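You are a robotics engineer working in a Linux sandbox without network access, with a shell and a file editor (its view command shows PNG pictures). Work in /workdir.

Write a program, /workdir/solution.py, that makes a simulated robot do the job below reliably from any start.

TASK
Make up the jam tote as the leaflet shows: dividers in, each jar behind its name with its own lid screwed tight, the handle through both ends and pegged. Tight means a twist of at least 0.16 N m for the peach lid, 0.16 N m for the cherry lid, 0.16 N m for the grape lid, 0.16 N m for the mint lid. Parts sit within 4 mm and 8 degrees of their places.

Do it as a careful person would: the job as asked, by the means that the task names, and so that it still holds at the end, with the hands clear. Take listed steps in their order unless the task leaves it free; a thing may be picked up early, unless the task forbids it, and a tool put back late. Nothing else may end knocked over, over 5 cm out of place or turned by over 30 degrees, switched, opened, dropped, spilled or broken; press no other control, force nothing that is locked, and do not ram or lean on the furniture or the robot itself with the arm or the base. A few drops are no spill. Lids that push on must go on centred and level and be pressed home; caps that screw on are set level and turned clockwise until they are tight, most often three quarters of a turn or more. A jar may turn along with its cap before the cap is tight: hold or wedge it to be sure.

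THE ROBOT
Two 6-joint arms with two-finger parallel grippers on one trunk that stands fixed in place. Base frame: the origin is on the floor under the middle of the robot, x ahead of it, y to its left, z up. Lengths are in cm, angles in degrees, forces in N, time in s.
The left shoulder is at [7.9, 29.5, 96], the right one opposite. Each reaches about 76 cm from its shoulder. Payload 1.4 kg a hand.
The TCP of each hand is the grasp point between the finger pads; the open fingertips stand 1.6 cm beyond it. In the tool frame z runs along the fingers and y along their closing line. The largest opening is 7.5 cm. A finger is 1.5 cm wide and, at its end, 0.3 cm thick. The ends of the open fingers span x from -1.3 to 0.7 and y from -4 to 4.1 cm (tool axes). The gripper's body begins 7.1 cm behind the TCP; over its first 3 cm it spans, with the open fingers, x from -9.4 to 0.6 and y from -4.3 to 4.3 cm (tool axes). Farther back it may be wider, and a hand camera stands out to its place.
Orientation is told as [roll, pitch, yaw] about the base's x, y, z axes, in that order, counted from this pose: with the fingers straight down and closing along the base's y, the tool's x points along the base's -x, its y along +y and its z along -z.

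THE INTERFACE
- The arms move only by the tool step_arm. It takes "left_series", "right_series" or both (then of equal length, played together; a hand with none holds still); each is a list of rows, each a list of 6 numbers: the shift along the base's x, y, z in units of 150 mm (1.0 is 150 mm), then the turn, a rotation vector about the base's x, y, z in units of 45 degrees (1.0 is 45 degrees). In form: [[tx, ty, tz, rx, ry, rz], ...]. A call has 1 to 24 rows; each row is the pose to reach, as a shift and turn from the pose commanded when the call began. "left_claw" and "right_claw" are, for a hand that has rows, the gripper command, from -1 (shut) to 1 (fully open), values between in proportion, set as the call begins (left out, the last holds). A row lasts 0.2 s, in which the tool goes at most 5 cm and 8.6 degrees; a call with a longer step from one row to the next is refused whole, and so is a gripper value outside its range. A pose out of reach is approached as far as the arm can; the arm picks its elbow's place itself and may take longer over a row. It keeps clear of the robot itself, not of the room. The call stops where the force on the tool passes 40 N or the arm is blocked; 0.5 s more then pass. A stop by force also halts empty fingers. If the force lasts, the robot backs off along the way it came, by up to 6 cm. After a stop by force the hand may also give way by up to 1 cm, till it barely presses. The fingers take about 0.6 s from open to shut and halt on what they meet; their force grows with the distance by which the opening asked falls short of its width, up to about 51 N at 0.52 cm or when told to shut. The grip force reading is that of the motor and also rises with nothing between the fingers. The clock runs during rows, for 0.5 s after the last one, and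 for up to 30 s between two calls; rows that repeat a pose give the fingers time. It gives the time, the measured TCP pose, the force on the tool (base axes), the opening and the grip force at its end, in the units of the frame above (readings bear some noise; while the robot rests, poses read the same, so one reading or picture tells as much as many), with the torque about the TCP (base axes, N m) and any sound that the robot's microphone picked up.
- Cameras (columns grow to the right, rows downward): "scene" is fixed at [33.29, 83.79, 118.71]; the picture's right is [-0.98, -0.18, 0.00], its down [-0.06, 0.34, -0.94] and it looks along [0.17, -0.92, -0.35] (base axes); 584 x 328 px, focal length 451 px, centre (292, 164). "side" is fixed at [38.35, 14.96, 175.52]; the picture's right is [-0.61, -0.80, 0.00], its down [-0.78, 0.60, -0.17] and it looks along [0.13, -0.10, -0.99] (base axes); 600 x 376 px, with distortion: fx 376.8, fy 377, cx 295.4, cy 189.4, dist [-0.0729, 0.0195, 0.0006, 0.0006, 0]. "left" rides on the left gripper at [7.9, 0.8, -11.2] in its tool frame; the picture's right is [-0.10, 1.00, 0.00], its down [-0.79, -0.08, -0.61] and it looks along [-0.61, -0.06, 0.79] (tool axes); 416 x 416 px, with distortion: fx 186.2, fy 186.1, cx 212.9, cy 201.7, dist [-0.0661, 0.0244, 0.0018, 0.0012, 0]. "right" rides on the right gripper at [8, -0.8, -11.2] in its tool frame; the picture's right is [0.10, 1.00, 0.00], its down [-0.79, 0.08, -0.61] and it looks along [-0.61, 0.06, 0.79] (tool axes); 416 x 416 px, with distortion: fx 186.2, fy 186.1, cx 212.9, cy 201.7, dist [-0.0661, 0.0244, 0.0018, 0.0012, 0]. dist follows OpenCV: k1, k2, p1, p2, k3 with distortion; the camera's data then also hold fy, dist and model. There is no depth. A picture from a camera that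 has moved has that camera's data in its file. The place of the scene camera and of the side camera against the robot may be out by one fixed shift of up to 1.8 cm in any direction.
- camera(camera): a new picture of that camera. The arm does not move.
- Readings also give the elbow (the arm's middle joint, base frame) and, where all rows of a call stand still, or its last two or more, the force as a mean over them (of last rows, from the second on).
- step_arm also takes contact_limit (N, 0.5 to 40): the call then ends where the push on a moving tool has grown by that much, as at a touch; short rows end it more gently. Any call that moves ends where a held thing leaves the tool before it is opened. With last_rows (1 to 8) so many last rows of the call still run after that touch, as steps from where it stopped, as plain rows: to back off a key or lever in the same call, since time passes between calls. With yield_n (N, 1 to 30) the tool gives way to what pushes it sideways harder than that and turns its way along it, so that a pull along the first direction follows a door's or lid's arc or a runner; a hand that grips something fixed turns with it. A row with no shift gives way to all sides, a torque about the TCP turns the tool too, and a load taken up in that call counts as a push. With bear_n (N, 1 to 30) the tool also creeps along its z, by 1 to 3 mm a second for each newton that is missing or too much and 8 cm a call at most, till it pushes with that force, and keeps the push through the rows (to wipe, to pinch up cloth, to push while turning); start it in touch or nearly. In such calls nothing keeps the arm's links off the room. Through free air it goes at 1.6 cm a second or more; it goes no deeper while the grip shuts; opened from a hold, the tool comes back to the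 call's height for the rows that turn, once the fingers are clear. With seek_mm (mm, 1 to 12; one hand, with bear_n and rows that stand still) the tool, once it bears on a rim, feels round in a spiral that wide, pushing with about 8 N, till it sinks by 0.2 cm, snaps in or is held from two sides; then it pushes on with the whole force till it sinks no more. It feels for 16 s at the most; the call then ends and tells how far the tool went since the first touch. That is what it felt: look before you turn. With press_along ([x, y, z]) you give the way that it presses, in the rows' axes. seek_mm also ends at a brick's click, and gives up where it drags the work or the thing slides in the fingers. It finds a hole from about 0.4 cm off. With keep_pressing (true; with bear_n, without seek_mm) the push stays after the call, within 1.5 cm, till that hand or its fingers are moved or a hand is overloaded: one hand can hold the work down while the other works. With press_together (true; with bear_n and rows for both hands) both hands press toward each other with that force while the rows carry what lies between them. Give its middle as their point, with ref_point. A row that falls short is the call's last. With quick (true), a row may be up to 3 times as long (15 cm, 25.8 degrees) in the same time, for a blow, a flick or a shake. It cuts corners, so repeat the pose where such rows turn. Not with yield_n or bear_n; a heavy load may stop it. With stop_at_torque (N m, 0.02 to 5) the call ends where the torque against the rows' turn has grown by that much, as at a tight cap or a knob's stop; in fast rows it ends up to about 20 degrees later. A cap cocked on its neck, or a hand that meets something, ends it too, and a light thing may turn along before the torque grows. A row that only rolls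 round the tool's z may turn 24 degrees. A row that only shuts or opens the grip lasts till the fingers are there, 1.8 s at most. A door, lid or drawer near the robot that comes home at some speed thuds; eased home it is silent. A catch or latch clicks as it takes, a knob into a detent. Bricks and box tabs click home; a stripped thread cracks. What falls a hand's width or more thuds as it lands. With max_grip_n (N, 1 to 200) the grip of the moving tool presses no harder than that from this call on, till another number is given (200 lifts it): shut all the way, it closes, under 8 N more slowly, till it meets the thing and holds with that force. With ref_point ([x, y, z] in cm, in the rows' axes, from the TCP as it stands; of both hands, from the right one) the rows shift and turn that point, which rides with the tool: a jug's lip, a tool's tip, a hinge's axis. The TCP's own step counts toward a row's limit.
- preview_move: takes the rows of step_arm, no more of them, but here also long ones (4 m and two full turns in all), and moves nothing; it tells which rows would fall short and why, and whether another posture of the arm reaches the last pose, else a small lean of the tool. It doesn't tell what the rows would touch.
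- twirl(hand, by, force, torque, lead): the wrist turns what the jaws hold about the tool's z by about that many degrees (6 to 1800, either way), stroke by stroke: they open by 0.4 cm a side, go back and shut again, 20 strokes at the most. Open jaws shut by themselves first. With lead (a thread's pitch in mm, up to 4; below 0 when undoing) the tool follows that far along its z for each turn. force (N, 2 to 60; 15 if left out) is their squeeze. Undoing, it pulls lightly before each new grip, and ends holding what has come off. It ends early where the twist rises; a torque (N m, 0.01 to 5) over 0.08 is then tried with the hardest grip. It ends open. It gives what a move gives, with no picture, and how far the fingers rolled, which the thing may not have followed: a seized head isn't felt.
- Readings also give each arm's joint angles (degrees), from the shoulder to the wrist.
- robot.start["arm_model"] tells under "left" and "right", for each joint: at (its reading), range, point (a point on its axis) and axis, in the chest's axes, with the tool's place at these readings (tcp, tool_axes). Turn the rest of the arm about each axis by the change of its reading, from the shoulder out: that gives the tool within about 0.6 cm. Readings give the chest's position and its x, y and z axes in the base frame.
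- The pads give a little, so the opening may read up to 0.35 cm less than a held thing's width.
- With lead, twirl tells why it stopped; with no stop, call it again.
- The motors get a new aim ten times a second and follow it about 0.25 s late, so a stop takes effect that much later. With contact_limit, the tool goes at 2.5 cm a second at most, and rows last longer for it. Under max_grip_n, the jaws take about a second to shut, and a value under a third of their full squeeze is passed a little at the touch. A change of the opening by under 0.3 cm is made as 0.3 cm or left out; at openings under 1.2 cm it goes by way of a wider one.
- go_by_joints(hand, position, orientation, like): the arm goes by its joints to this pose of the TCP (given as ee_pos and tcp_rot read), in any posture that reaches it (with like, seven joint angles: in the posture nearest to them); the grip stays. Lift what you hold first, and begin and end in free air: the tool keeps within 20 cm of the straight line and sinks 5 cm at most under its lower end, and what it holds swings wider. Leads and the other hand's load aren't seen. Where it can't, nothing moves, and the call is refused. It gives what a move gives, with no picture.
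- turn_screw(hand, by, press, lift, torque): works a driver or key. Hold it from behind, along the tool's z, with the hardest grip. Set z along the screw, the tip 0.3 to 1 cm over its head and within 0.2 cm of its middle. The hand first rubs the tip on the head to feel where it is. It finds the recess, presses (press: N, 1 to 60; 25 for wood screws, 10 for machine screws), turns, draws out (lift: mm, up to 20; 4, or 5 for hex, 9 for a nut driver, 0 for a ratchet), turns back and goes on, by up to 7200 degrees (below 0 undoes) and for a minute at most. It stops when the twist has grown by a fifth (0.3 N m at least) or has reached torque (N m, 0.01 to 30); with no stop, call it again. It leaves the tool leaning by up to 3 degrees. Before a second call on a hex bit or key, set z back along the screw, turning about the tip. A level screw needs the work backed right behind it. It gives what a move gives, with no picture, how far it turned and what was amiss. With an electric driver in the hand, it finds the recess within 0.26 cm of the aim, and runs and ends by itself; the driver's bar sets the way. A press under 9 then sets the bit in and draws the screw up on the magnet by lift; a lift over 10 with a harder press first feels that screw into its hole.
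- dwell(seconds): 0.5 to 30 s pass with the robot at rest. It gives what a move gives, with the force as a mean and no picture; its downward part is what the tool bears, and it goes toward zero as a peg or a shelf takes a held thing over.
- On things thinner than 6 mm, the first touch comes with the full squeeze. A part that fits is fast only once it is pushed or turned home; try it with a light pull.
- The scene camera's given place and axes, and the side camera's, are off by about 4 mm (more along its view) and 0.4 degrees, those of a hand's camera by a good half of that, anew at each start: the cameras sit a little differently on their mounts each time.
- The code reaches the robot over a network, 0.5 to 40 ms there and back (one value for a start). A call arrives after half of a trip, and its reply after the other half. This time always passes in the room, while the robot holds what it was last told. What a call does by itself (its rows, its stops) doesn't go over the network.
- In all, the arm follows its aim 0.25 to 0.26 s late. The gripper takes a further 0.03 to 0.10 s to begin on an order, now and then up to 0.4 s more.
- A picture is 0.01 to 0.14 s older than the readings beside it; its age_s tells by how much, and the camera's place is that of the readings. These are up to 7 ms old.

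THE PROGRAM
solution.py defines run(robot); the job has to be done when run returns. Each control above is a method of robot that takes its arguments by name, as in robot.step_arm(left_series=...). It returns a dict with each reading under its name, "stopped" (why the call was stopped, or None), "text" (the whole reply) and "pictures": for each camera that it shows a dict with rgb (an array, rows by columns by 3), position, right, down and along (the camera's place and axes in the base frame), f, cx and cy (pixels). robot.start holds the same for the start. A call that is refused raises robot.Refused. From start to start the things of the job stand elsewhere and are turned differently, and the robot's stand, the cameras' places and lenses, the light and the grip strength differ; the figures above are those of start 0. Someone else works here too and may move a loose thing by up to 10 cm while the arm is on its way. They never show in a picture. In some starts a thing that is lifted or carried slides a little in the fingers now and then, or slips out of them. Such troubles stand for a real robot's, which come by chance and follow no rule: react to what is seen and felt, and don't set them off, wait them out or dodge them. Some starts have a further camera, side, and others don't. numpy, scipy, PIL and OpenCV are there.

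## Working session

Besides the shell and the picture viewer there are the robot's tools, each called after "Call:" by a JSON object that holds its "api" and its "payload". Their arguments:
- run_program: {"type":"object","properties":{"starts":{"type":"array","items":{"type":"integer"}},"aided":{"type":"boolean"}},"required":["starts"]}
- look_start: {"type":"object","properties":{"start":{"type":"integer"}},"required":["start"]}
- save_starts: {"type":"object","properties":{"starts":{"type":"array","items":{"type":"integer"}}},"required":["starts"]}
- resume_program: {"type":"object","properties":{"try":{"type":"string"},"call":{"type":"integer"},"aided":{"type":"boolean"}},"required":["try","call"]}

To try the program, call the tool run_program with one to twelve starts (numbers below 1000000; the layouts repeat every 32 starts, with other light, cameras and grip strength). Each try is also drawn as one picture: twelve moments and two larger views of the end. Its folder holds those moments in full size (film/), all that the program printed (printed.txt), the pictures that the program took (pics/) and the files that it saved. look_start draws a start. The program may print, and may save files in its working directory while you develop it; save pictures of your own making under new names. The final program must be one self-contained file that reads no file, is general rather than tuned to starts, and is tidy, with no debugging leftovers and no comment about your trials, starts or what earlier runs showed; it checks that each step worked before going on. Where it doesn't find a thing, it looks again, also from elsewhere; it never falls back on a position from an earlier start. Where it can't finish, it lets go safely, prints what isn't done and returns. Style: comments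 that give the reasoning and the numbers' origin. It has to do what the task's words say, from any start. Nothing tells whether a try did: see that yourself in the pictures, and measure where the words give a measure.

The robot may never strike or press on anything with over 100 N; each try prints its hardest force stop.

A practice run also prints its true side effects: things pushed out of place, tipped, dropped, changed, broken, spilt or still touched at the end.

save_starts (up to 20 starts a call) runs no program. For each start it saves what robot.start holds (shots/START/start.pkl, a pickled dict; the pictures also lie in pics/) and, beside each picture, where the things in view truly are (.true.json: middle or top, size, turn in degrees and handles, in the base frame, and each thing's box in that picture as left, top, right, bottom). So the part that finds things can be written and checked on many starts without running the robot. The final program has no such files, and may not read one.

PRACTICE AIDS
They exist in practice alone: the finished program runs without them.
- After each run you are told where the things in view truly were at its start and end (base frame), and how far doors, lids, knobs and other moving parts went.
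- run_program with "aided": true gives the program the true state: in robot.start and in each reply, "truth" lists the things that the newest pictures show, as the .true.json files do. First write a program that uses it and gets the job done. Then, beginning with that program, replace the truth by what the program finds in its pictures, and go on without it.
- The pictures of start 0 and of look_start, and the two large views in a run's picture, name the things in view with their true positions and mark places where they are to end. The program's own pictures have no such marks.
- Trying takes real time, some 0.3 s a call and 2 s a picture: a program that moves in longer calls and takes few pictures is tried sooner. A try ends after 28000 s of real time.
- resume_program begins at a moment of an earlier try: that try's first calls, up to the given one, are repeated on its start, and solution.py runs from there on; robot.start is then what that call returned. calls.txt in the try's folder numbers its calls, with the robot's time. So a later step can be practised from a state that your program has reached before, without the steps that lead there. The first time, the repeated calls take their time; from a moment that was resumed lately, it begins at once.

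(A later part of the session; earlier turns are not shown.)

```bash
cd /workdir; cat > tools/kin.py <<'E'
import numpy as np
from scipy.spatial.transform import Rotation as Rot
R0=np.diag([-1.,1,-1])
def rpy2R(r): return Rot.from_euler('xyz',r,degrees=True).as_matrix()@R0
def R2rpy(R): return Rot.from_matrix(R@R0).as_euler('xyz',degrees=True)
def rotm(a,ang):
    x,y,z=a; c,s=np.cos(ang),np.sin(ang); C=1-c
    return np.array([[c+x*x*C,x*y*C-z*s,x*z*C+y*s],[y*x*C+z*s,c+y*y*C,y*z*C-x*s],[z*x*C-y*s,z*y*C+x*s,c+z*z*C]])
def logm(R):
    v=np.array([R[2,1]-R[1,2],R[0,2]-R[2,0],R[1,0]-R[0,1]])/2; s=np.linalg.norm(v); c=(np.trace(R)-1)/2
    if s<1e-9: return v
    return v/s*np.arctan2(s,c)
IDX=[0,1,3,4,5,6]
class Kin:
    def __init__(s,start,h):
        m=start['arm_model'][h]; o=np.array([0,0,96.])
        s.at=np.array(m['at'])[IDX]; s.rng=np.array(m['range'])[IDX]
        s.pt=np.array(m['point'])[IDX]+o; s.ax=np.array(m['axis'])[IDX]; s.ax/=np.linalg.norm(s.ax,axis=1)[:,None]
        s.tcp=np.array(m['tcp'])+o; u,_,v=np.linalg.svd(np.array(m['tool_axes']).T); s.R=u@v
    def fk(s,q,full=False):
        R=np.eye(3); t=np.zeros(3); P=[];A=[]
        for i in range(6):
            P.append(R@s.pt[i]+t); A.append(R@s.ax[i])
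            Ri=rotm(s.ax[i],np.radians(q[i]-s.at[i])); t=t+R@(s.pt[i]-Ri@s.pt[i]); R=R@Ri
        p=R@s.tcp+t
        if full: return p,R@s.R,np.array(P),np.array(A)
        return p,R@s.R
    def ik(s,p,R,q0=None,it=60):
        q=np.array(s.at if q0 is None else q0,float)
        lo=s.rng[:,0].copy(); hi=s.rng[:,1]; lo[2]=14
        for _ in range(it):
            pp,RR,P,A=s.fk(q,True)
            e=np.r_[p-pp,20*logm(R@RR.T)]
            if np.linalg.norm(e)<1e-3: break
            J=np.vstack([np.cross(A,pp-P).T,20*A.T])
            dq=np.degrees(np.linalg.solve(J.T@J+0.5*np.eye(6),J.T@e)); dq*=min(1,20/np.abs(dq).max())
            q=np.clip(q+dq,lo,hi)
        return q,np.linalg.norm(e)
E
python3 - <<'E'
import sys; sys.path.insert(0,'tools')
from kin import *
import pickle
L=pickle.load(open('runs/004_start0/log.pkl','rb'))
k=Kin(L[0][2],'left')
for n,a,o in L:
    if 'left_ee_pos' in o:
        q=np.array(o['left_joint angles'])[IDX]; p,R=k.fk(q)
        print(np.round(p-o['left_ee_pos'],2),np.round(R2rpy(R)-o['left_tcp_rot'],1))
print('reach: radial distance from base vs tilt, z')
for z in (76,78,81,85,88,92,96,100):
    row=[]
    for tilt in (0,10,20,30,40,50,60,70,80,90):
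        ok=[]
        for r in np.arange(30,80,1.):
            q,e=k.ik(np.array([6+r,30,z]),rpy2R([0,-tilt,0]),[0,50,70,50,90,0])
            if e<0.05 and q[2]>25: ok.append(r)
        row.append(f'{tilt}:{min(ok):.0f}-{max(ok):.0f}' if ok else '-')
    print(z,row)
E
```

```text
[-0.02 -0.   -0.01] [-0.1 -0.   0. ]
[-0.03 -0.02 -0.01] [-0.1 -0.   0. ]
[0.02 0.02 0.01] [ 0. -0.  0.]
[-0.   -0.03  0.  ] [-0.  -0.  -0.1]
[ 0.02 -0.03  0.04] [ 0.  -0.1  0. ]
[-0.02  0.03 -0.03] [0. 0. 0.]
[-0.01 -0.    0.01] [ 0. -0.  0.]
[-0.    0.02  0.02] [-0. -0.  0.]
[ 0.06 -0.    0.02] [-0.  -0.1  0. ]
[-0.03  0.    0.01] [ 0.  -0.  -0.1]
[-0.04 -0.03 -0.01] [-0.  0.  0.]
[-0.01 -0.02  0.04] [-0. -0. -0.]
[-0.01 -0.01  0.02] [-0.  -0.1 -0. ]
[0.02 0.02 0.04] [-0.  -0.1  0. ]
[0.03 0.   0.03] [ 0. -0. -0.]
[ 0.02 -0.01  0.05] [ 0.1  0.  -0.1]
[-0.01  0.02  0.01] [-0.   0.1 -0.1]
[0.   0.02 0.01] [-0.1 -0.   0. ]
[-0.01 -0.03  0.01] [-0.1 -0.1  0.1]
[-0.01  0.01 -0.02] [0. 0. 0.]
[ 0.01 -0.02  0.03] [-0.  -0.1 -0. ]
[-0.01  0.    0.03] [-0.  0.  0.]
[ 0.02 -0.02  0.03] [ 0.  -0.1 -0. ]
[-0.    0.02  0.03] [-0. -0.  0.]
[-0.    0.03  0.  ] [-0. -0.  0.]
[ 0.02 -0.03  0.05] [0.1 0.  0. ]
reach: radial distance from base vs tilt, z
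76 ['0:30-48', '10:30-53', '20:30-57', '30:30-61', '40:30-65', '50:30-68', '60:32-71', '70:41-73', '80:51-74', '90:58-74']
78 ['0:30-48', '10:30-52', '20:30-57', '30:30-61', '40:30-65', '50:30-68', '60:30-71', '70:39-74', '80:49-75', '90:57-75']
81 ['0:30-48', '10:30-52', '20:30-56', '30:30-60', '40:30-65', '50:30-68', '60:30-71', '70:35-74', '80:47-75', '90:56-76']
85 ['0:30-47', '10:30-51', '20:30-55', '30:30-60', '40:30-64', '50:30-68', '60:30-71', '70:32-74', '80:42-76', '90:53-76']
88 ['0:30-46', '10:30-50', '20:30-54', '30:30-59', '40:30-63', '50:30-67', '60:30-71', '70:31-74', '80:34-76', '90:50-77']
92 ['0:30-44', '10:30-48', '20:30-53', '30:30-57', '40:30-62', '50:30-66', '60:30-70', '70:30-73', '80:33-76', '90:43-77']
96 ['0:30-40', '10:30-46', '20:30-51', '30:30-56', '40:30-60', '50:30-65', '60:30-69', '70:30-72', '80:30-75', '90:34-77']
100 ['0:30-35', '10:30-43', '20:30-49', '30:30-53', '40:30-58', '50:30-63', '60:30-67', '70:30-71', '80:30-74', '90:30-76']
```

```bash
cd /workdir; cat > tools/views.py <<'E'
import sys; sys.path.insert(0,'/workdir/tools')
from kin import *
import pickle
st=pickle.load(open('/workdir/shots/0/start.pkl','rb'))
K={h:Kin(st,h) for h in('left','right')}
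def mount(h):
    p=st['pictures'][h]; R=rpy2R(st[h+'_tcp_rot']); t=np.array(st[h+'_ee_pos'])
    return R.T@(p['position']-t), R.T@np.array([p['right'],p['down'],p['along']]).T
M={h:mount(h) for h in K}
G=np.array([[x,y,z] for x,z,w in [(0,1.6,4),(-1.3,1.6,4),(0.7,-3,5),(-3,-3,5),(0.7,-7,6),(-5,-6,6),(-9.5,-7,6),(-9.5,-10,5),(0.7,-10,5),(-7.5,-14,3),(-1,-14,3),(-8,-22,4),(0,-22,4)] for y in(-w,-w/2,0,w/2,w)]+[[x,y,z] for x in (3,6,8.5,11.5) for y in(-2,2) for z in(-11,-14.5)])
y0=6
B=[([0,-100,0],[200,100,74.8]),([52.7,y0-11.2,74],[59.3,y0+11.2,79.5]),([54,y0-11.2,74],[58,y0-10.5,87.4]),([54,y0+10.5,74],[58,y0+11.2,87.4]),([42,y0-11,74],[49,y0+8,78.3]),([42,y0+14,74],[70,y0+25,80]),([42,y0-26,74],[64,y0-12,76]),([66,y0-18,74],[69,y0+10,77.2]),([74,y0-25,74],[100,y0+25,100]),([50,y0+32,74],[75,y0+55,85])]
B[0]=([35,-100,0],[200,100,74.8])
def clear(P): return min(np.linalg.norm(np.maximum(np.maximum(np.array(a)-P,P-np.array(b)),0),axis=1).min() for a,b in B)
def view(h,tgt,dirn,dist,n=1500,seed=0,gap=2.5):
    rng=np.random.default_rng(seed); tgt=np.array(tgt,float); dirn=np.array(dirn,float); dirn/=np.linalg.norm(dirn); c=[]
    for i in range(n*4):
        d=dirn+rng.normal(size=3)*rng.uniform(0,0.35); d/=np.linalg.norm(d); D=dist*rng.uniform(1,1.8)
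        ray=np.array([rng.uniform(-.4,.4),rng.uniform(-.7,-.35),1]); ray/=np.linalg.norm(ray)
        Rc=Rot.align_vectors([d],[ray])[0].as_matrix(); Rc=rotm(d,rng.uniform(-np.pi,np.pi))@Rc
        R=Rc@M[h][1].T; p=tgt-d*D-R@M[h][0]
        if R[2,2]>0.2: continue
        c.append((np.degrees(np.arccos(d@dirn))/30+D/dist,p,R,d,D))
    c.sort(key=lambda a:a[0])
    for s,p,R,d,D in c:
        if clear(p+G@R.T)<gap: continue
        q,e=K[h].ik(p,R,[0,50,70,50,90,0],30)
        if e<0.05 and q[2]>28 and (np.abs(q-K[h].rng.mean(1))<np.diff(K[h].rng)[:,0]/2-4).all() and 25<q[4]<155:
            print(h,tgt,'d',d.round(2),round(D,1),p.round(1),R2rpy(R).round(),q.round(),file=sys.stderr); return [round(float(v),1) for v in q]
    print('none',h,tgt,dirn,file=sys.stderr)
if __name__=='__main__':
    L=[('left',[45,28.5,78],[1,0,-.2],7),('left',[45,28.5,78],[0.3,0,-1],8),('left',[45,28.5,78],[1,-1,-1],8),
       ('left',[45.5,11,77],[1,0,-.5],8),('left',[45.5,11,77],[.3,-1,-.6],9),('left',[45.5,11,77],[0.2,0,-1],10),
       ('left',[56,12,78],[.4,0,-1],12),('left',[56,12,78],[1,0,-1],12),('left',[56,8,78],[1,0,-.4],16),('left',[56,17,84],[.3,-1,-.2],9),('left',[56,17,82],[1,-1,-.4],11),('left',[56,12,78],[0,-.5,-1],14),('left',[56,6,78],[0.3,0,-1],22),
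       ('left',[67.5,13,77],[.5,0,-1],10),
       ('right',[45.5,0,77],[1,0,-.4],7),('right',[45.5,0,77],[0.2,0.2,-1],9),('right',[45.5,0,77],[0.2,1,-.5],8),('right',[45.5,-16.8,75.5],[1,0,-.4],8),('right',[45.5,-14,75.5],[0.2,0,-1],9),
       ('right',[56,0,78],[.4,0,-1],12),('right',[56,0,78],[1,0,-1],12),('right',[56,-5,84],[.2,1,-.2],9),('right',[56,-5,80],[1,1,-.4],11),('right',[56,0,78],[0,.5,-1],14),('right',[67.5,-9,77],[.5,0,-1],10),('right',[67.5,-9,77],[.3,1,-.6],10),('right',[56,6,78],[0.3,0.3,-1],25)]
    out=[(h,view(h,t,d,D)) for h,t,d,D in L]
    print('VIEWS=',[o for o in out if o[1]])
E
time python3 tools/views.py > tmp/views.txt
```

```text
left [45.  28.5 78. ] d [ 0.96 -0.04 -0.28] 10.1 [48.8 29.5 83.6] [  3. -67.   4.] [  4.  23. 146. -56. 101.   4.]
left [45.  28.5 78. ] d [ 0.27 -0.   -0.96] 14.2 [41.4 36.1 80.1] [ 2.  2. 93.] [-17.  34. 104.  45.  88.  76.]
left [45.  28.5 78. ] d [ 0.59 -0.55 -0.58] 10.9 [49.3 26.1 83.8] [  1. -52. -35.] [ -3.  21. 128. -15.  62. -25.]
left [45.5 11.  77. ] d [ 0.9   0.   -0.44] 10.7 [49.6  9.9 83.1] [ 21. -59. -18.] [ 36.  32. 121. -27. 126.  11.]
left [45.5 11.  77. ] d [ 0.26 -0.82 -0.51] 15.4 [47.3 11.1 84.2] [ 37. -47. -91.] [ 21.  22. 133. -30.  70. -43.]
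left [45.5 11.  77. ] d [ 0.17  0.03 -0.99] 15.8 [36.9 12.3 80.3] [ -14.   14. -161.] [  45.   32.  112.   43.  109. -114.]
left [56. 12. 78.] d [ 0.38 -0.01 -0.93] 18.2 [59.1  7.3 86.7] [ 37.  -9. -59.] [ 33.  66.  37.  51. 119. -30.]
left [56. 12. 78.] d [ 0.71 -0.   -0.71] 14.0 [59.2  9.3 84.7] [ 29. -38. -32.] [ 29.  50.  73.  18. 117.  -3.]
left [56.  8. 78.] d [ 0.93 -0.01 -0.38] 16.1 [54.1  4.  85.8] [ 18. -61. -29.] [ 35.  36. 108. -24. 113.   3.]
left [56. 17. 84.] d [ 0.26 -0.95 -0.17] 10.0 [63.2 16.9 86.5] [-60. -36.   3.] [-1. 65. 51. 26. 31.  3.]
left [56. 17. 82.] d [ 0.67 -0.68 -0.3 ] 12.9 [59.7 19.9 87.8] [-76. -28.  29.] [ -6.  50.  95. -30.  32.  40.]
left [56. 12. 78.] d [-0.01 -0.46 -0.89] 14.6 [56.1  6.8 84. ] [  8. -24. -93.] [ 23.  60.  47.  56.  70. -66.]
left [56.  6. 78.] d [ 0.29 -0.   -0.96] 22.3 [54.2 12.2 87.9] [-18.   8.  86.] [ 14.  38.  82.  41.  86. 102.]
left [67.5 13.  77. ] d [ 0.42 -0.15 -0.89] 17.2 [65.2  6.6 83.1] [  40.    1. -100.] [ 28.  63.  56.  23. 102. -76.]
right [45.5  0.  77. ] d [ 0.92  0.01 -0.38] 10.6 [49.1 -3.1 82.5] [ 43. -52. -49.] [ 40.  36. 120. -33. 125.  48.]
right [45.5  0.  77. ] d [ 0.17  0.15 -0.97] 15.7 [37.2 -1.6 79.7] [  3.  11. 160.] [  53.   39.   97.   42.  102. -107.]
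right [45.5  0.  77. ] d [ 0.16  0.88 -0.46] 11.1 [42.7  4.  82.8] [ 15. -57.  79.] [ 30.  42.  95.  10.  39. -41.]
right [ 45.5 -16.8  75.5] d [ 0.93  0.01 -0.37] 11.9 [ 48.3 -17.2  80.3] [  2. -57.  -6.] [ 24.  29. 134. -36. 112.  17.]
right [ 45.5 -14.   75.5] d [ 0.19  0.   -0.98] 15.8 [ 52.3 -12.1  81.5] [ 22.  -5. -18.] [13. 52. 70. 42. 74. 32.]
right [56.  0. 78.] d [ 0.37  0.01 -0.93] 19.6 [52.4  6.5 84.8] [-32.  13. 106.] [ 49.  69.  37.  51. 117. -66.]
right [56.  0. 78.] d [ 0.71 -0.01 -0.71] 14.2 [58.6  4.  84.1] [ -4. -38.  18.] [ 36.  70.  32.  42. 105.  15.]
right [56. -5. 84.] d [ 0.19  0.96 -0.19] 9.0 [50.4 -0.7 88.2] [-38. -62. 134.] [ 19.  42.  89.  14.  27. -70.]
right [56. -5. 80.] d [ 0.68  0.68 -0.27] 13.4 [59.9 -9.5 84.5] [ 78. -18. -35.] [  7.  56.  97. -47.  47.  60.]
right [56.  0. 78.] d [-0.03  0.43 -0.9 ] 15.0 [50.6  2.8 83.2] [-11. -18. 130.] [ 35.  64.  41.  65.  72. -91.]
right [67.5 -9.  77. ] d [ 0.46 -0.01 -0.89] 17.1 [ 65.1 -16.2  81.9] [ 24.   3. -89.] [ 9. 62. 53. 41. 91. 99.]
right [67.5 -9.  77. ] d [ 0.24  0.83 -0.5 ] 15.1 [64.5 -7.9 83.8] [-64. -31. 132.] [ 14.  53.  90. -24.  51. -75.]
right [56.  6. 78.] d [ 0.28  0.28 -0.92] 25.3 [46.5  4.7 88.9] [-18.  11. 139.] [ 49.  45.  69.  48. 101. -94.]

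real	0m16.473s
user	0m16.565s
sys	0m0.036s
```

```bash
cd /workdir; cat > tools/explib.py <<'E'
import numpy as np, pickle, time
class X:
    def __init__(s,robot):
        s.r=robot; s.last=robot.start; s.log=[('start',{},robot.start)]
        s.K={h:Kin(robot.start,h) for h in('left','right')}
        s.cmd={h:s.read(h) for h in('left','right')}
        s.q={h:np.array(robot.start[h+'_joint angles'])[IDX] for h in s.K}
    def read(s,h): return np.array(s.last[h+'_ee_pos'],float),rpy2R(s.last[h+'_tcp_rot'])
    def call(s,name,tag='',**kw):
        o=getattr(s.r,name)(**kw)
        if 'left_ee_pos' in o: s.last=o
        s.log.append((name,dict(kw,tag=tag,cmd={h:(s.cmd[h][0].copy(),s.cmd[h][1].copy()) for h in s.cmd},q={h:s.q[h].copy() for h in s.q},last={k:v for k,v in s.last.items() if k not in('pictures','truth','text','arm_model')}),o))
        return o
    def poses(s,h,P,claw=None,tag='',quiet=False,**kw):
        for i in range(0,len(P),24):
            p0,Ra=s.cmd[h]; C=P[i:i+24]
            kw[h+'_series']=[[float(v) for v in np.r_[(p-p0)/15,Rot.from_matrix(R@Ra.T).as_rotvec(degrees=True)/45]] for p,R in C]
            if claw is not None: kw[h+'_claw']=claw
            s.cmd[h]=C[-1]; s.q[h]=s.K[h].ik(*C[-1],s.q[h])[0]
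            o=s.call('step_arm',tag,**kw)
            odd=[l for l in o['text'].split('\n') if not l.startswith(('clock','left_','right_','chest','left joints','right joints'))]
            if o['stopped'] or odd: print('   !!',o['stopped'],odd)
        if not quiet: print(tag,h,'cmd',np.round(C[-1][0],2),R2rpy(C[-1][1]).round(1),'->',o[h+'_ee_pos'],o[h+'_tcp_rot'],'F',o[h+'_ft_force'],'gap',o[h+'_finger_gap'],o[h+'_gripper_force'],'t',o['clock'])
        return o
    def goq(s,h,*Q,hold=1,step=3.5,**kw):
        P=[]; q0=s.q[h]
        for q in Q:
            q=np.array(q,float)
            for n in range(1,200):
                C=[s.K[h].fk(q0+(q-q0)*i/n) for i in range(n+1)]
                if all(np.linalg.norm(a[0]-b[0])<step and np.linalg.norm(logm(a[1]@b[1].T))<np.radians(7.5) for a,b in zip(C,C[1:])): break
            P+=C[1:]; q0=q
        o=s.poses(h,P+P[-1:]*hold,**kw); s.q[h]=q0; return o
    def move(s,h,p,R=None,step=3.0,astep=7,hold=1,**kw):
        p=np.array(p,float); p0,Ra=s.cmd[h]
        Rb=Ra if R is None else (rpy2R(R) if np.ndim(R)==1 else R)
        rv=Rot.from_matrix(Rb@Ra.T).as_rotvec(degrees=True); d=p-p0
        n=max(1,int(np.ceil(max(np.linalg.norm(d)/step,np.linalg.norm(rv)/astep))))
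        P=[(p0+d*(i+1)/n,Rot.from_rotvec(rv*(i+1)/n,degrees=True).as_matrix()@Ra) for i in range(n)]
        return s.poses(h,P+P[-1:]*hold,**kw)
    def pic(s,c,tag=''): return s.call('camera',tag,camera=c)
    def save(s): pickle.dump(s.log,open('log.pkl','wb'))
E
cat > tmp/chk.py <<'E'
import sys; sys.path.insert(0,'/workdir/tools')
from views import *
exec(open('/workdir/tmp/views.txt').read())
def up(q): q=np.array(q); q[1]-=28; return q
prev={}
for h,q in VIEWS:
    a=prev.get(h,np.array(st[h+'_joint angles'])[IDX]); W=[a,up(a),up(q),np.array(q)]
    m=[min(clear((lambda f:f[0]+G@f[1].T)(K[h].fk(u+(v-u)*t))) for t in np.linspace(0,1,15)) for u,v in zip(W,W[1:])]
    print(h,np.round(m,1)); prev[h]=np.array(q)
E
python3 tmp/chk.py
cat tools/kin.py tools/explib.py tmp/views.txt > solution.py; cat >> solution.py <<'E'
def up(q): q=np.array(q,float); q[1]-=28; return q
def run(robot):
    x=X(robot)
    HOME=[-25,5,90,70,90,-25]
    x.goq('right',HOME)
    for hand in ('left','right'):
        for h,q in VIEWS:
            if h==hand:
                x.goq(h,up(x.q[h]),up(q),q); x.pic(h)
        x.goq(hand,up(x.q[hand]),HOME)
    x.pic('side'); x.pic('scene')
    x.save()
E
```

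```text
left [18.2 12.1  2.7]
left [2.7 9.2 2.4]
left [ 2.4 11.4  2.7]
left [ 2.7 15.3  2.7]
left [ 2.7 15.9  2.6]
left [ 2.6 14.6  2.8]
left [ 2.8 16.7  2.7]
left [ 2.7 17.8  2.5]
left [ 2.5 17.8  3.4]
left [ 3.4 13.5  2.4]
left [ 2.4 14.3  2.8]
left [ 2.8 13.6  2.6]
left [ 2.6 18.4  3.1]
left [ 3.1 13.5  2.6]
right [21.3 16.7  2.5]
right [ 2.5 14.8  2.9]
right [ 2.9 14.7  2.7]
right [ 2.7 14.4  2.8]
right [ 2.8 15.8  2.5]
right [ 2.5 16.9  2.9]
right [ 2.9 19.1  2.7]
right [ 2.7 18.5  2.5]
right [ 2.5 14.3  2.9]
right [ 2.9 11.7  2.7]
right [ 2.7 12.3  2.7]
right [ 2.7 10.1  2.6]
right [ 2.6 13.2  7.7]
```

Call:
{"api": "run_program", "payload": {"starts": [0]}}

```text
start 0: the program ran to its end; ended at 211 s after 82 calls; force stops 0; side effects: none; picture: runs/005_start0/film.png
truly, at the start (base frame, cm): divider middle [45.5, 13.5, 76.4], turned -90.0 degrees; divider middle [45.5, 8.5, 76.4], turned -90.0 degrees; peach jam jar middle [61.0, 28.5, 77.4], turned -90.0 degrees; cherry jam jar middle [45.0, 28.5, 77.4], turned -90.0 degrees; grape jam jar middle [53.0, 23.0, 77.4], turned -90.0 degrees; mint jam jar middle [67.5, 22.5, 77.4], turned -90.0 degrees; handle bar middle [67.5, 2.0, 76.6], turned -90.0 degrees; handle peg middle [45.5, 2.2, 76.6], turned -90.0 degrees; handle peg middle [45.5, -2.2, 76.6], turned -90.0 degrees; peach lid middle [53.0, -11.0, 75.4], turned -90.0 degrees; cherry lid middle [61.0, -16.5, 75.4], turned -90.0 degrees; grape lid middle [46.4, -9.5, 75.4], turned -173.0 degrees; mint lid middle [45.5, -16.8, 75.4], turned -90.0 degrees; wooden tote middle [56.0, 6.0, 81.1], turned -90.0 degrees; prep board middle [56.0, 6.0, 75.4], turned -90.0 degrees; orange t-shirt middle [61.1, 49.3, 77.2],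 its own corners (two of the hem, then the upper outer ends) [[61.6, 41.4, 74.1], [60.7, 48.6, 74.1], [70.9, 54.2, 74.1], [53.4, 43.8, 74.1]], the middle of its top edge [63.3, 57.7, 74.5], 21% lying open
truly, at the end (base frame, cm): divider middle [45.5, 13.5, 76.4], turned -90.0 degrees; divider middle [45.5, 8.5, 76.4], turned -90.0 degrees; peach jam jar middle [61.0, 28.5, 77.4], turned -90.0 degrees; cherry jam jar middle [45.0, 28.5, 77.4], turned -90.0 degrees; grape jam jar middle [53.0, 23.0, 77.4], turned -90.0 degrees; mint jam jar middle [67.5, 22.5, 77.4], turned -90.0 degrees; handle bar middle [67.5, 2.0, 76.6], turned -90.0 degrees; handle peg middle [45.5, 2.2, 76.6], turned -90.0 degrees; handle peg middle [45.5, -2.2, 76.6], turned -90.0 degrees; peach lid middle [53.0, -11.0, 75.4], turned -90.0 degrees; cherry lid middle [61.0, -16.5, 75.4], turned -90.0 degrees; grape lid middle [46.4, -9.5, 75.4], turned -173.0 degrees; mint lid middle [45.5, -16.8, 75.4], turned -90.0 degrees; orange t-shirt middle [61.1, 49.3, 77.2], its own corners (two of the hem, then the upper outer ends) [[61.6, 41.4, 74.1], [60.7, 48.6, 74.1], [70.9, 54.2, 74.1], [53.4, 43.8, 74.1]], the middle of its top edge [63.3, 57.7, 74.5], 21% lying open
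0.3, 0.9] gap 7.51 0.1 t 68.3
 left cmd [56.15  6.77 84.08] [  8.2 -24.3 -93.5] -> [56.47, 6.51, 85.56] [9.9, -25.4, -93.7] F [0.0, -0.2, 0.6] gap 7.51 0.1 t 76.2
 left cmd [54.2  12.25 87.94] [-18.    8.1  86.4] -> [54.2, 11.94, 88.99] [-18.8, 8.4, 85.2] F [-0.3, -0.7, 0.2] gap 7.51 0.0 t 85.2
 left cmd [65.18  6.6  83.06] [  39.9    0.7 -100.3] -> [65.28, 6.43, 84.59] [40.7, -0.3, -100.1] F [0.5, -0.2, -0.4] gap 7.51 0.1 t 94.9
 left cmd [ 33.85  45.04 101.9 ] [  6.5 -13.6  -0.8] -> [34.8, 45.52, 101.82] [7.4, -14.0, -2.0] F [2.7, 0.7, 1.7] gap 7.51 0.1 t 101.6
 right cmd [49.1  -3.1  82.55] [ 42.6 -52.4 -49.4] -> [49.24, -2.55, 83.25] [44.2, -52.1, -49.8] F [-1.1, -0.1, 0.5] gap 7.51 0.0 t 108.6
 right cmd [37.13 -1.61 79.73] [  2.8  11.4 159.8] -> [36.99, -2.16, 80.06] [2.8, 11.8, 159.3] F [-1.4, -1.0, 1.0] gap 7.51 0.0 t 118.1
 right cmd [42.7   4.01 82.81] [ 14.8 -57.   79.2] -> [42.22, 4.08, 82.71] [13.6, -56.5, 80.5] F [-3.6, -0.7, -0.6] gap 7.51 0.0 t 125.0
 right cmd [ 48.25 -17.19  80.32] [  1.9 -56.7  -5.9] -> [48.27, -16.55, 80.79] [2.6, -57.3, -5.4] F [-0.9, -0.9, -0.2] gap 7.51 0.2 t 132.1
 right cmd [ 52.26 -12.07  81.47] [ 21.5  -4.9 -17.6] -> [52.0, -11.91, 81.5] [20.9, -5.7, -16.8] F [-2.1, -0.7, 1.3] gap 7.51 0.1 t 137.2
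 right cmd [52.36  6.54 84.77] [-31.9  12.9 106.1] -> [52.39, 6.86, 85.01] [-32.0, 11.6, 106.2] F [0.0, 0.4, 0.2] gap 7.51 0.1 t 144.9
 right cmd [58.55  4.05 84.05] [ -4.3 -38.4  17.8] -> [58.39, 4.24, 85.02] [-5.0, -39.2, 18.6] F [-3.9, -2.2, 0.4] gap 7.51 0.1 t 152.2
 right cmd [50.47 -0.7  88.24] [-38.  -61.5 134.4] -> [50.17, -0.48, 88.27] [-36.9, -61.0, 133.2] F [-2.4, -0.3, -0.3] gap 7.51 0.0 t 159.6
 right cmd [59.87 -9.5  84.51] [ 77.6 -18.4 -35. ] -> [59.87, -8.91, 85.71] [78.8, -19.8, -34.1] F [-0.1, 0.2, 0.9] gap 7.51 0.1 t 167.1
 right cmd [50.59  2.87 83.22] [-11.3 -17.5 129.6] -> [50.69, 3.01, 83.84] [-12.1, -18.0, 129.5] F [-3.3, -2.6, 0.3] gap 7.51 0.1 t 176.3
 right cmd [ 65.06 -16.14  81.87] [ 24.2   2.7 -89.3] -> [64.93, -15.53, 82.52] [24.7, 3.0, -88.2] F [-3.1, -1.5, 0.7] gap 7.51 0.0 t 186.8
 right cmd [64.54 -7.83 83.83] [-63.6 -31.4 132.5] -> [64.96, -7.96, 85.24] [-64.9, -30.7, 132.3] F [-0.2, 0.0, 1.3] gap 7.51 0.0 t 197.2
 right cmd [46.51  4.71 88.9 ] [-17.8  11.2 139.1] -> [46.03, 4.88, 88.9] [-17.9, 10.3, 139.3] F [-1.7, -1.4, 0.2] gap 7.51 0.0 t 203.7
 right cmd [ 33.86 -45.04 101.9 ] [ -6.5 -13.6   0.8] -> [34.57, -45.43, 101.71] [-7.6, -13.6, 2.0] F [2.2, 0.1, 1.5] gap 7.51 0.0 t 210.6
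```

```bash
cd /workdir; ls runs; cat > tools/mont.py <<'E'
import sys
from PIL import Image, ImageDraw
# mont.py out scale cols crop(l,t,r,b|-) files...
out,sc,cols,crop=sys.argv[1],float(sys.argv[2]),int(sys.argv[3]),sys.argv[4]; F=sys.argv[5:]
ims=[]
for f in F:
    im=Image.open(f).convert('RGB')
    if crop!='-': im=im.crop(tuple(map(int,crop.split(','))))
    im=im.resize((int(im.width*sc),int(im.height*sc)),Image.BICUBIC); ImageDraw.Draw(im).text((3,3),f.split('/')[-1],fill=(255,255,0)); ims.append(im)
w=max(i.width for i in ims); h=max(i.height for i in ims)
W=Image.new('RGB',(w*cols,h*((len(ims)+cols-1)//cols)))
for i,im in enumerate(ims): W.paste(im,((i%cols)*w,(i//cols)*h))
W.save(out)
E
d=$(ls -d runs/* | tail -1); ls $d/pics/*.png | xargs -n1 basename | tr '\n' ' '
```

```text
003_start9
004_start0
005_start0
000_left.png 000_right.png 000_scene.png 000_side.png 005_left.png 009_left.png 013_left.png 016_left.png 019_left.png 023_left.png 027_left.png 030_left.png 032_left.png 036_left.png 039_left.png 043_left.png 047_left.png 051_left.png 058_right.png 062_right.png 066_right.png 070_right.png 072_right.png 076_right.png 080_right.png 084_right.png 087_right.png 091_right.png 095_right.png 099_right.png 103_right.png 106_side.png 107_scene.png 
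```

```bash
cd /workdir; P=runs/005_start0/pics; python3 tools/mont.py tmp/a.png 1.5 3 0,0,416,300 $P/{005,009,013,016,019,023,027,030,032}_left.png; python3 tools/mont.py tmp/b.png 1.5 3 0,0,416,300 $P/{036,039,043,047,051}_left.png $P/{058,062,066,070}_right.png;  python3 tools/mont.py tmp/c.png 1.5 3 0,0,416,300 $P/{072,076,080,084,087,091,095,099,103}_right.png
```

```text
(no output)
```

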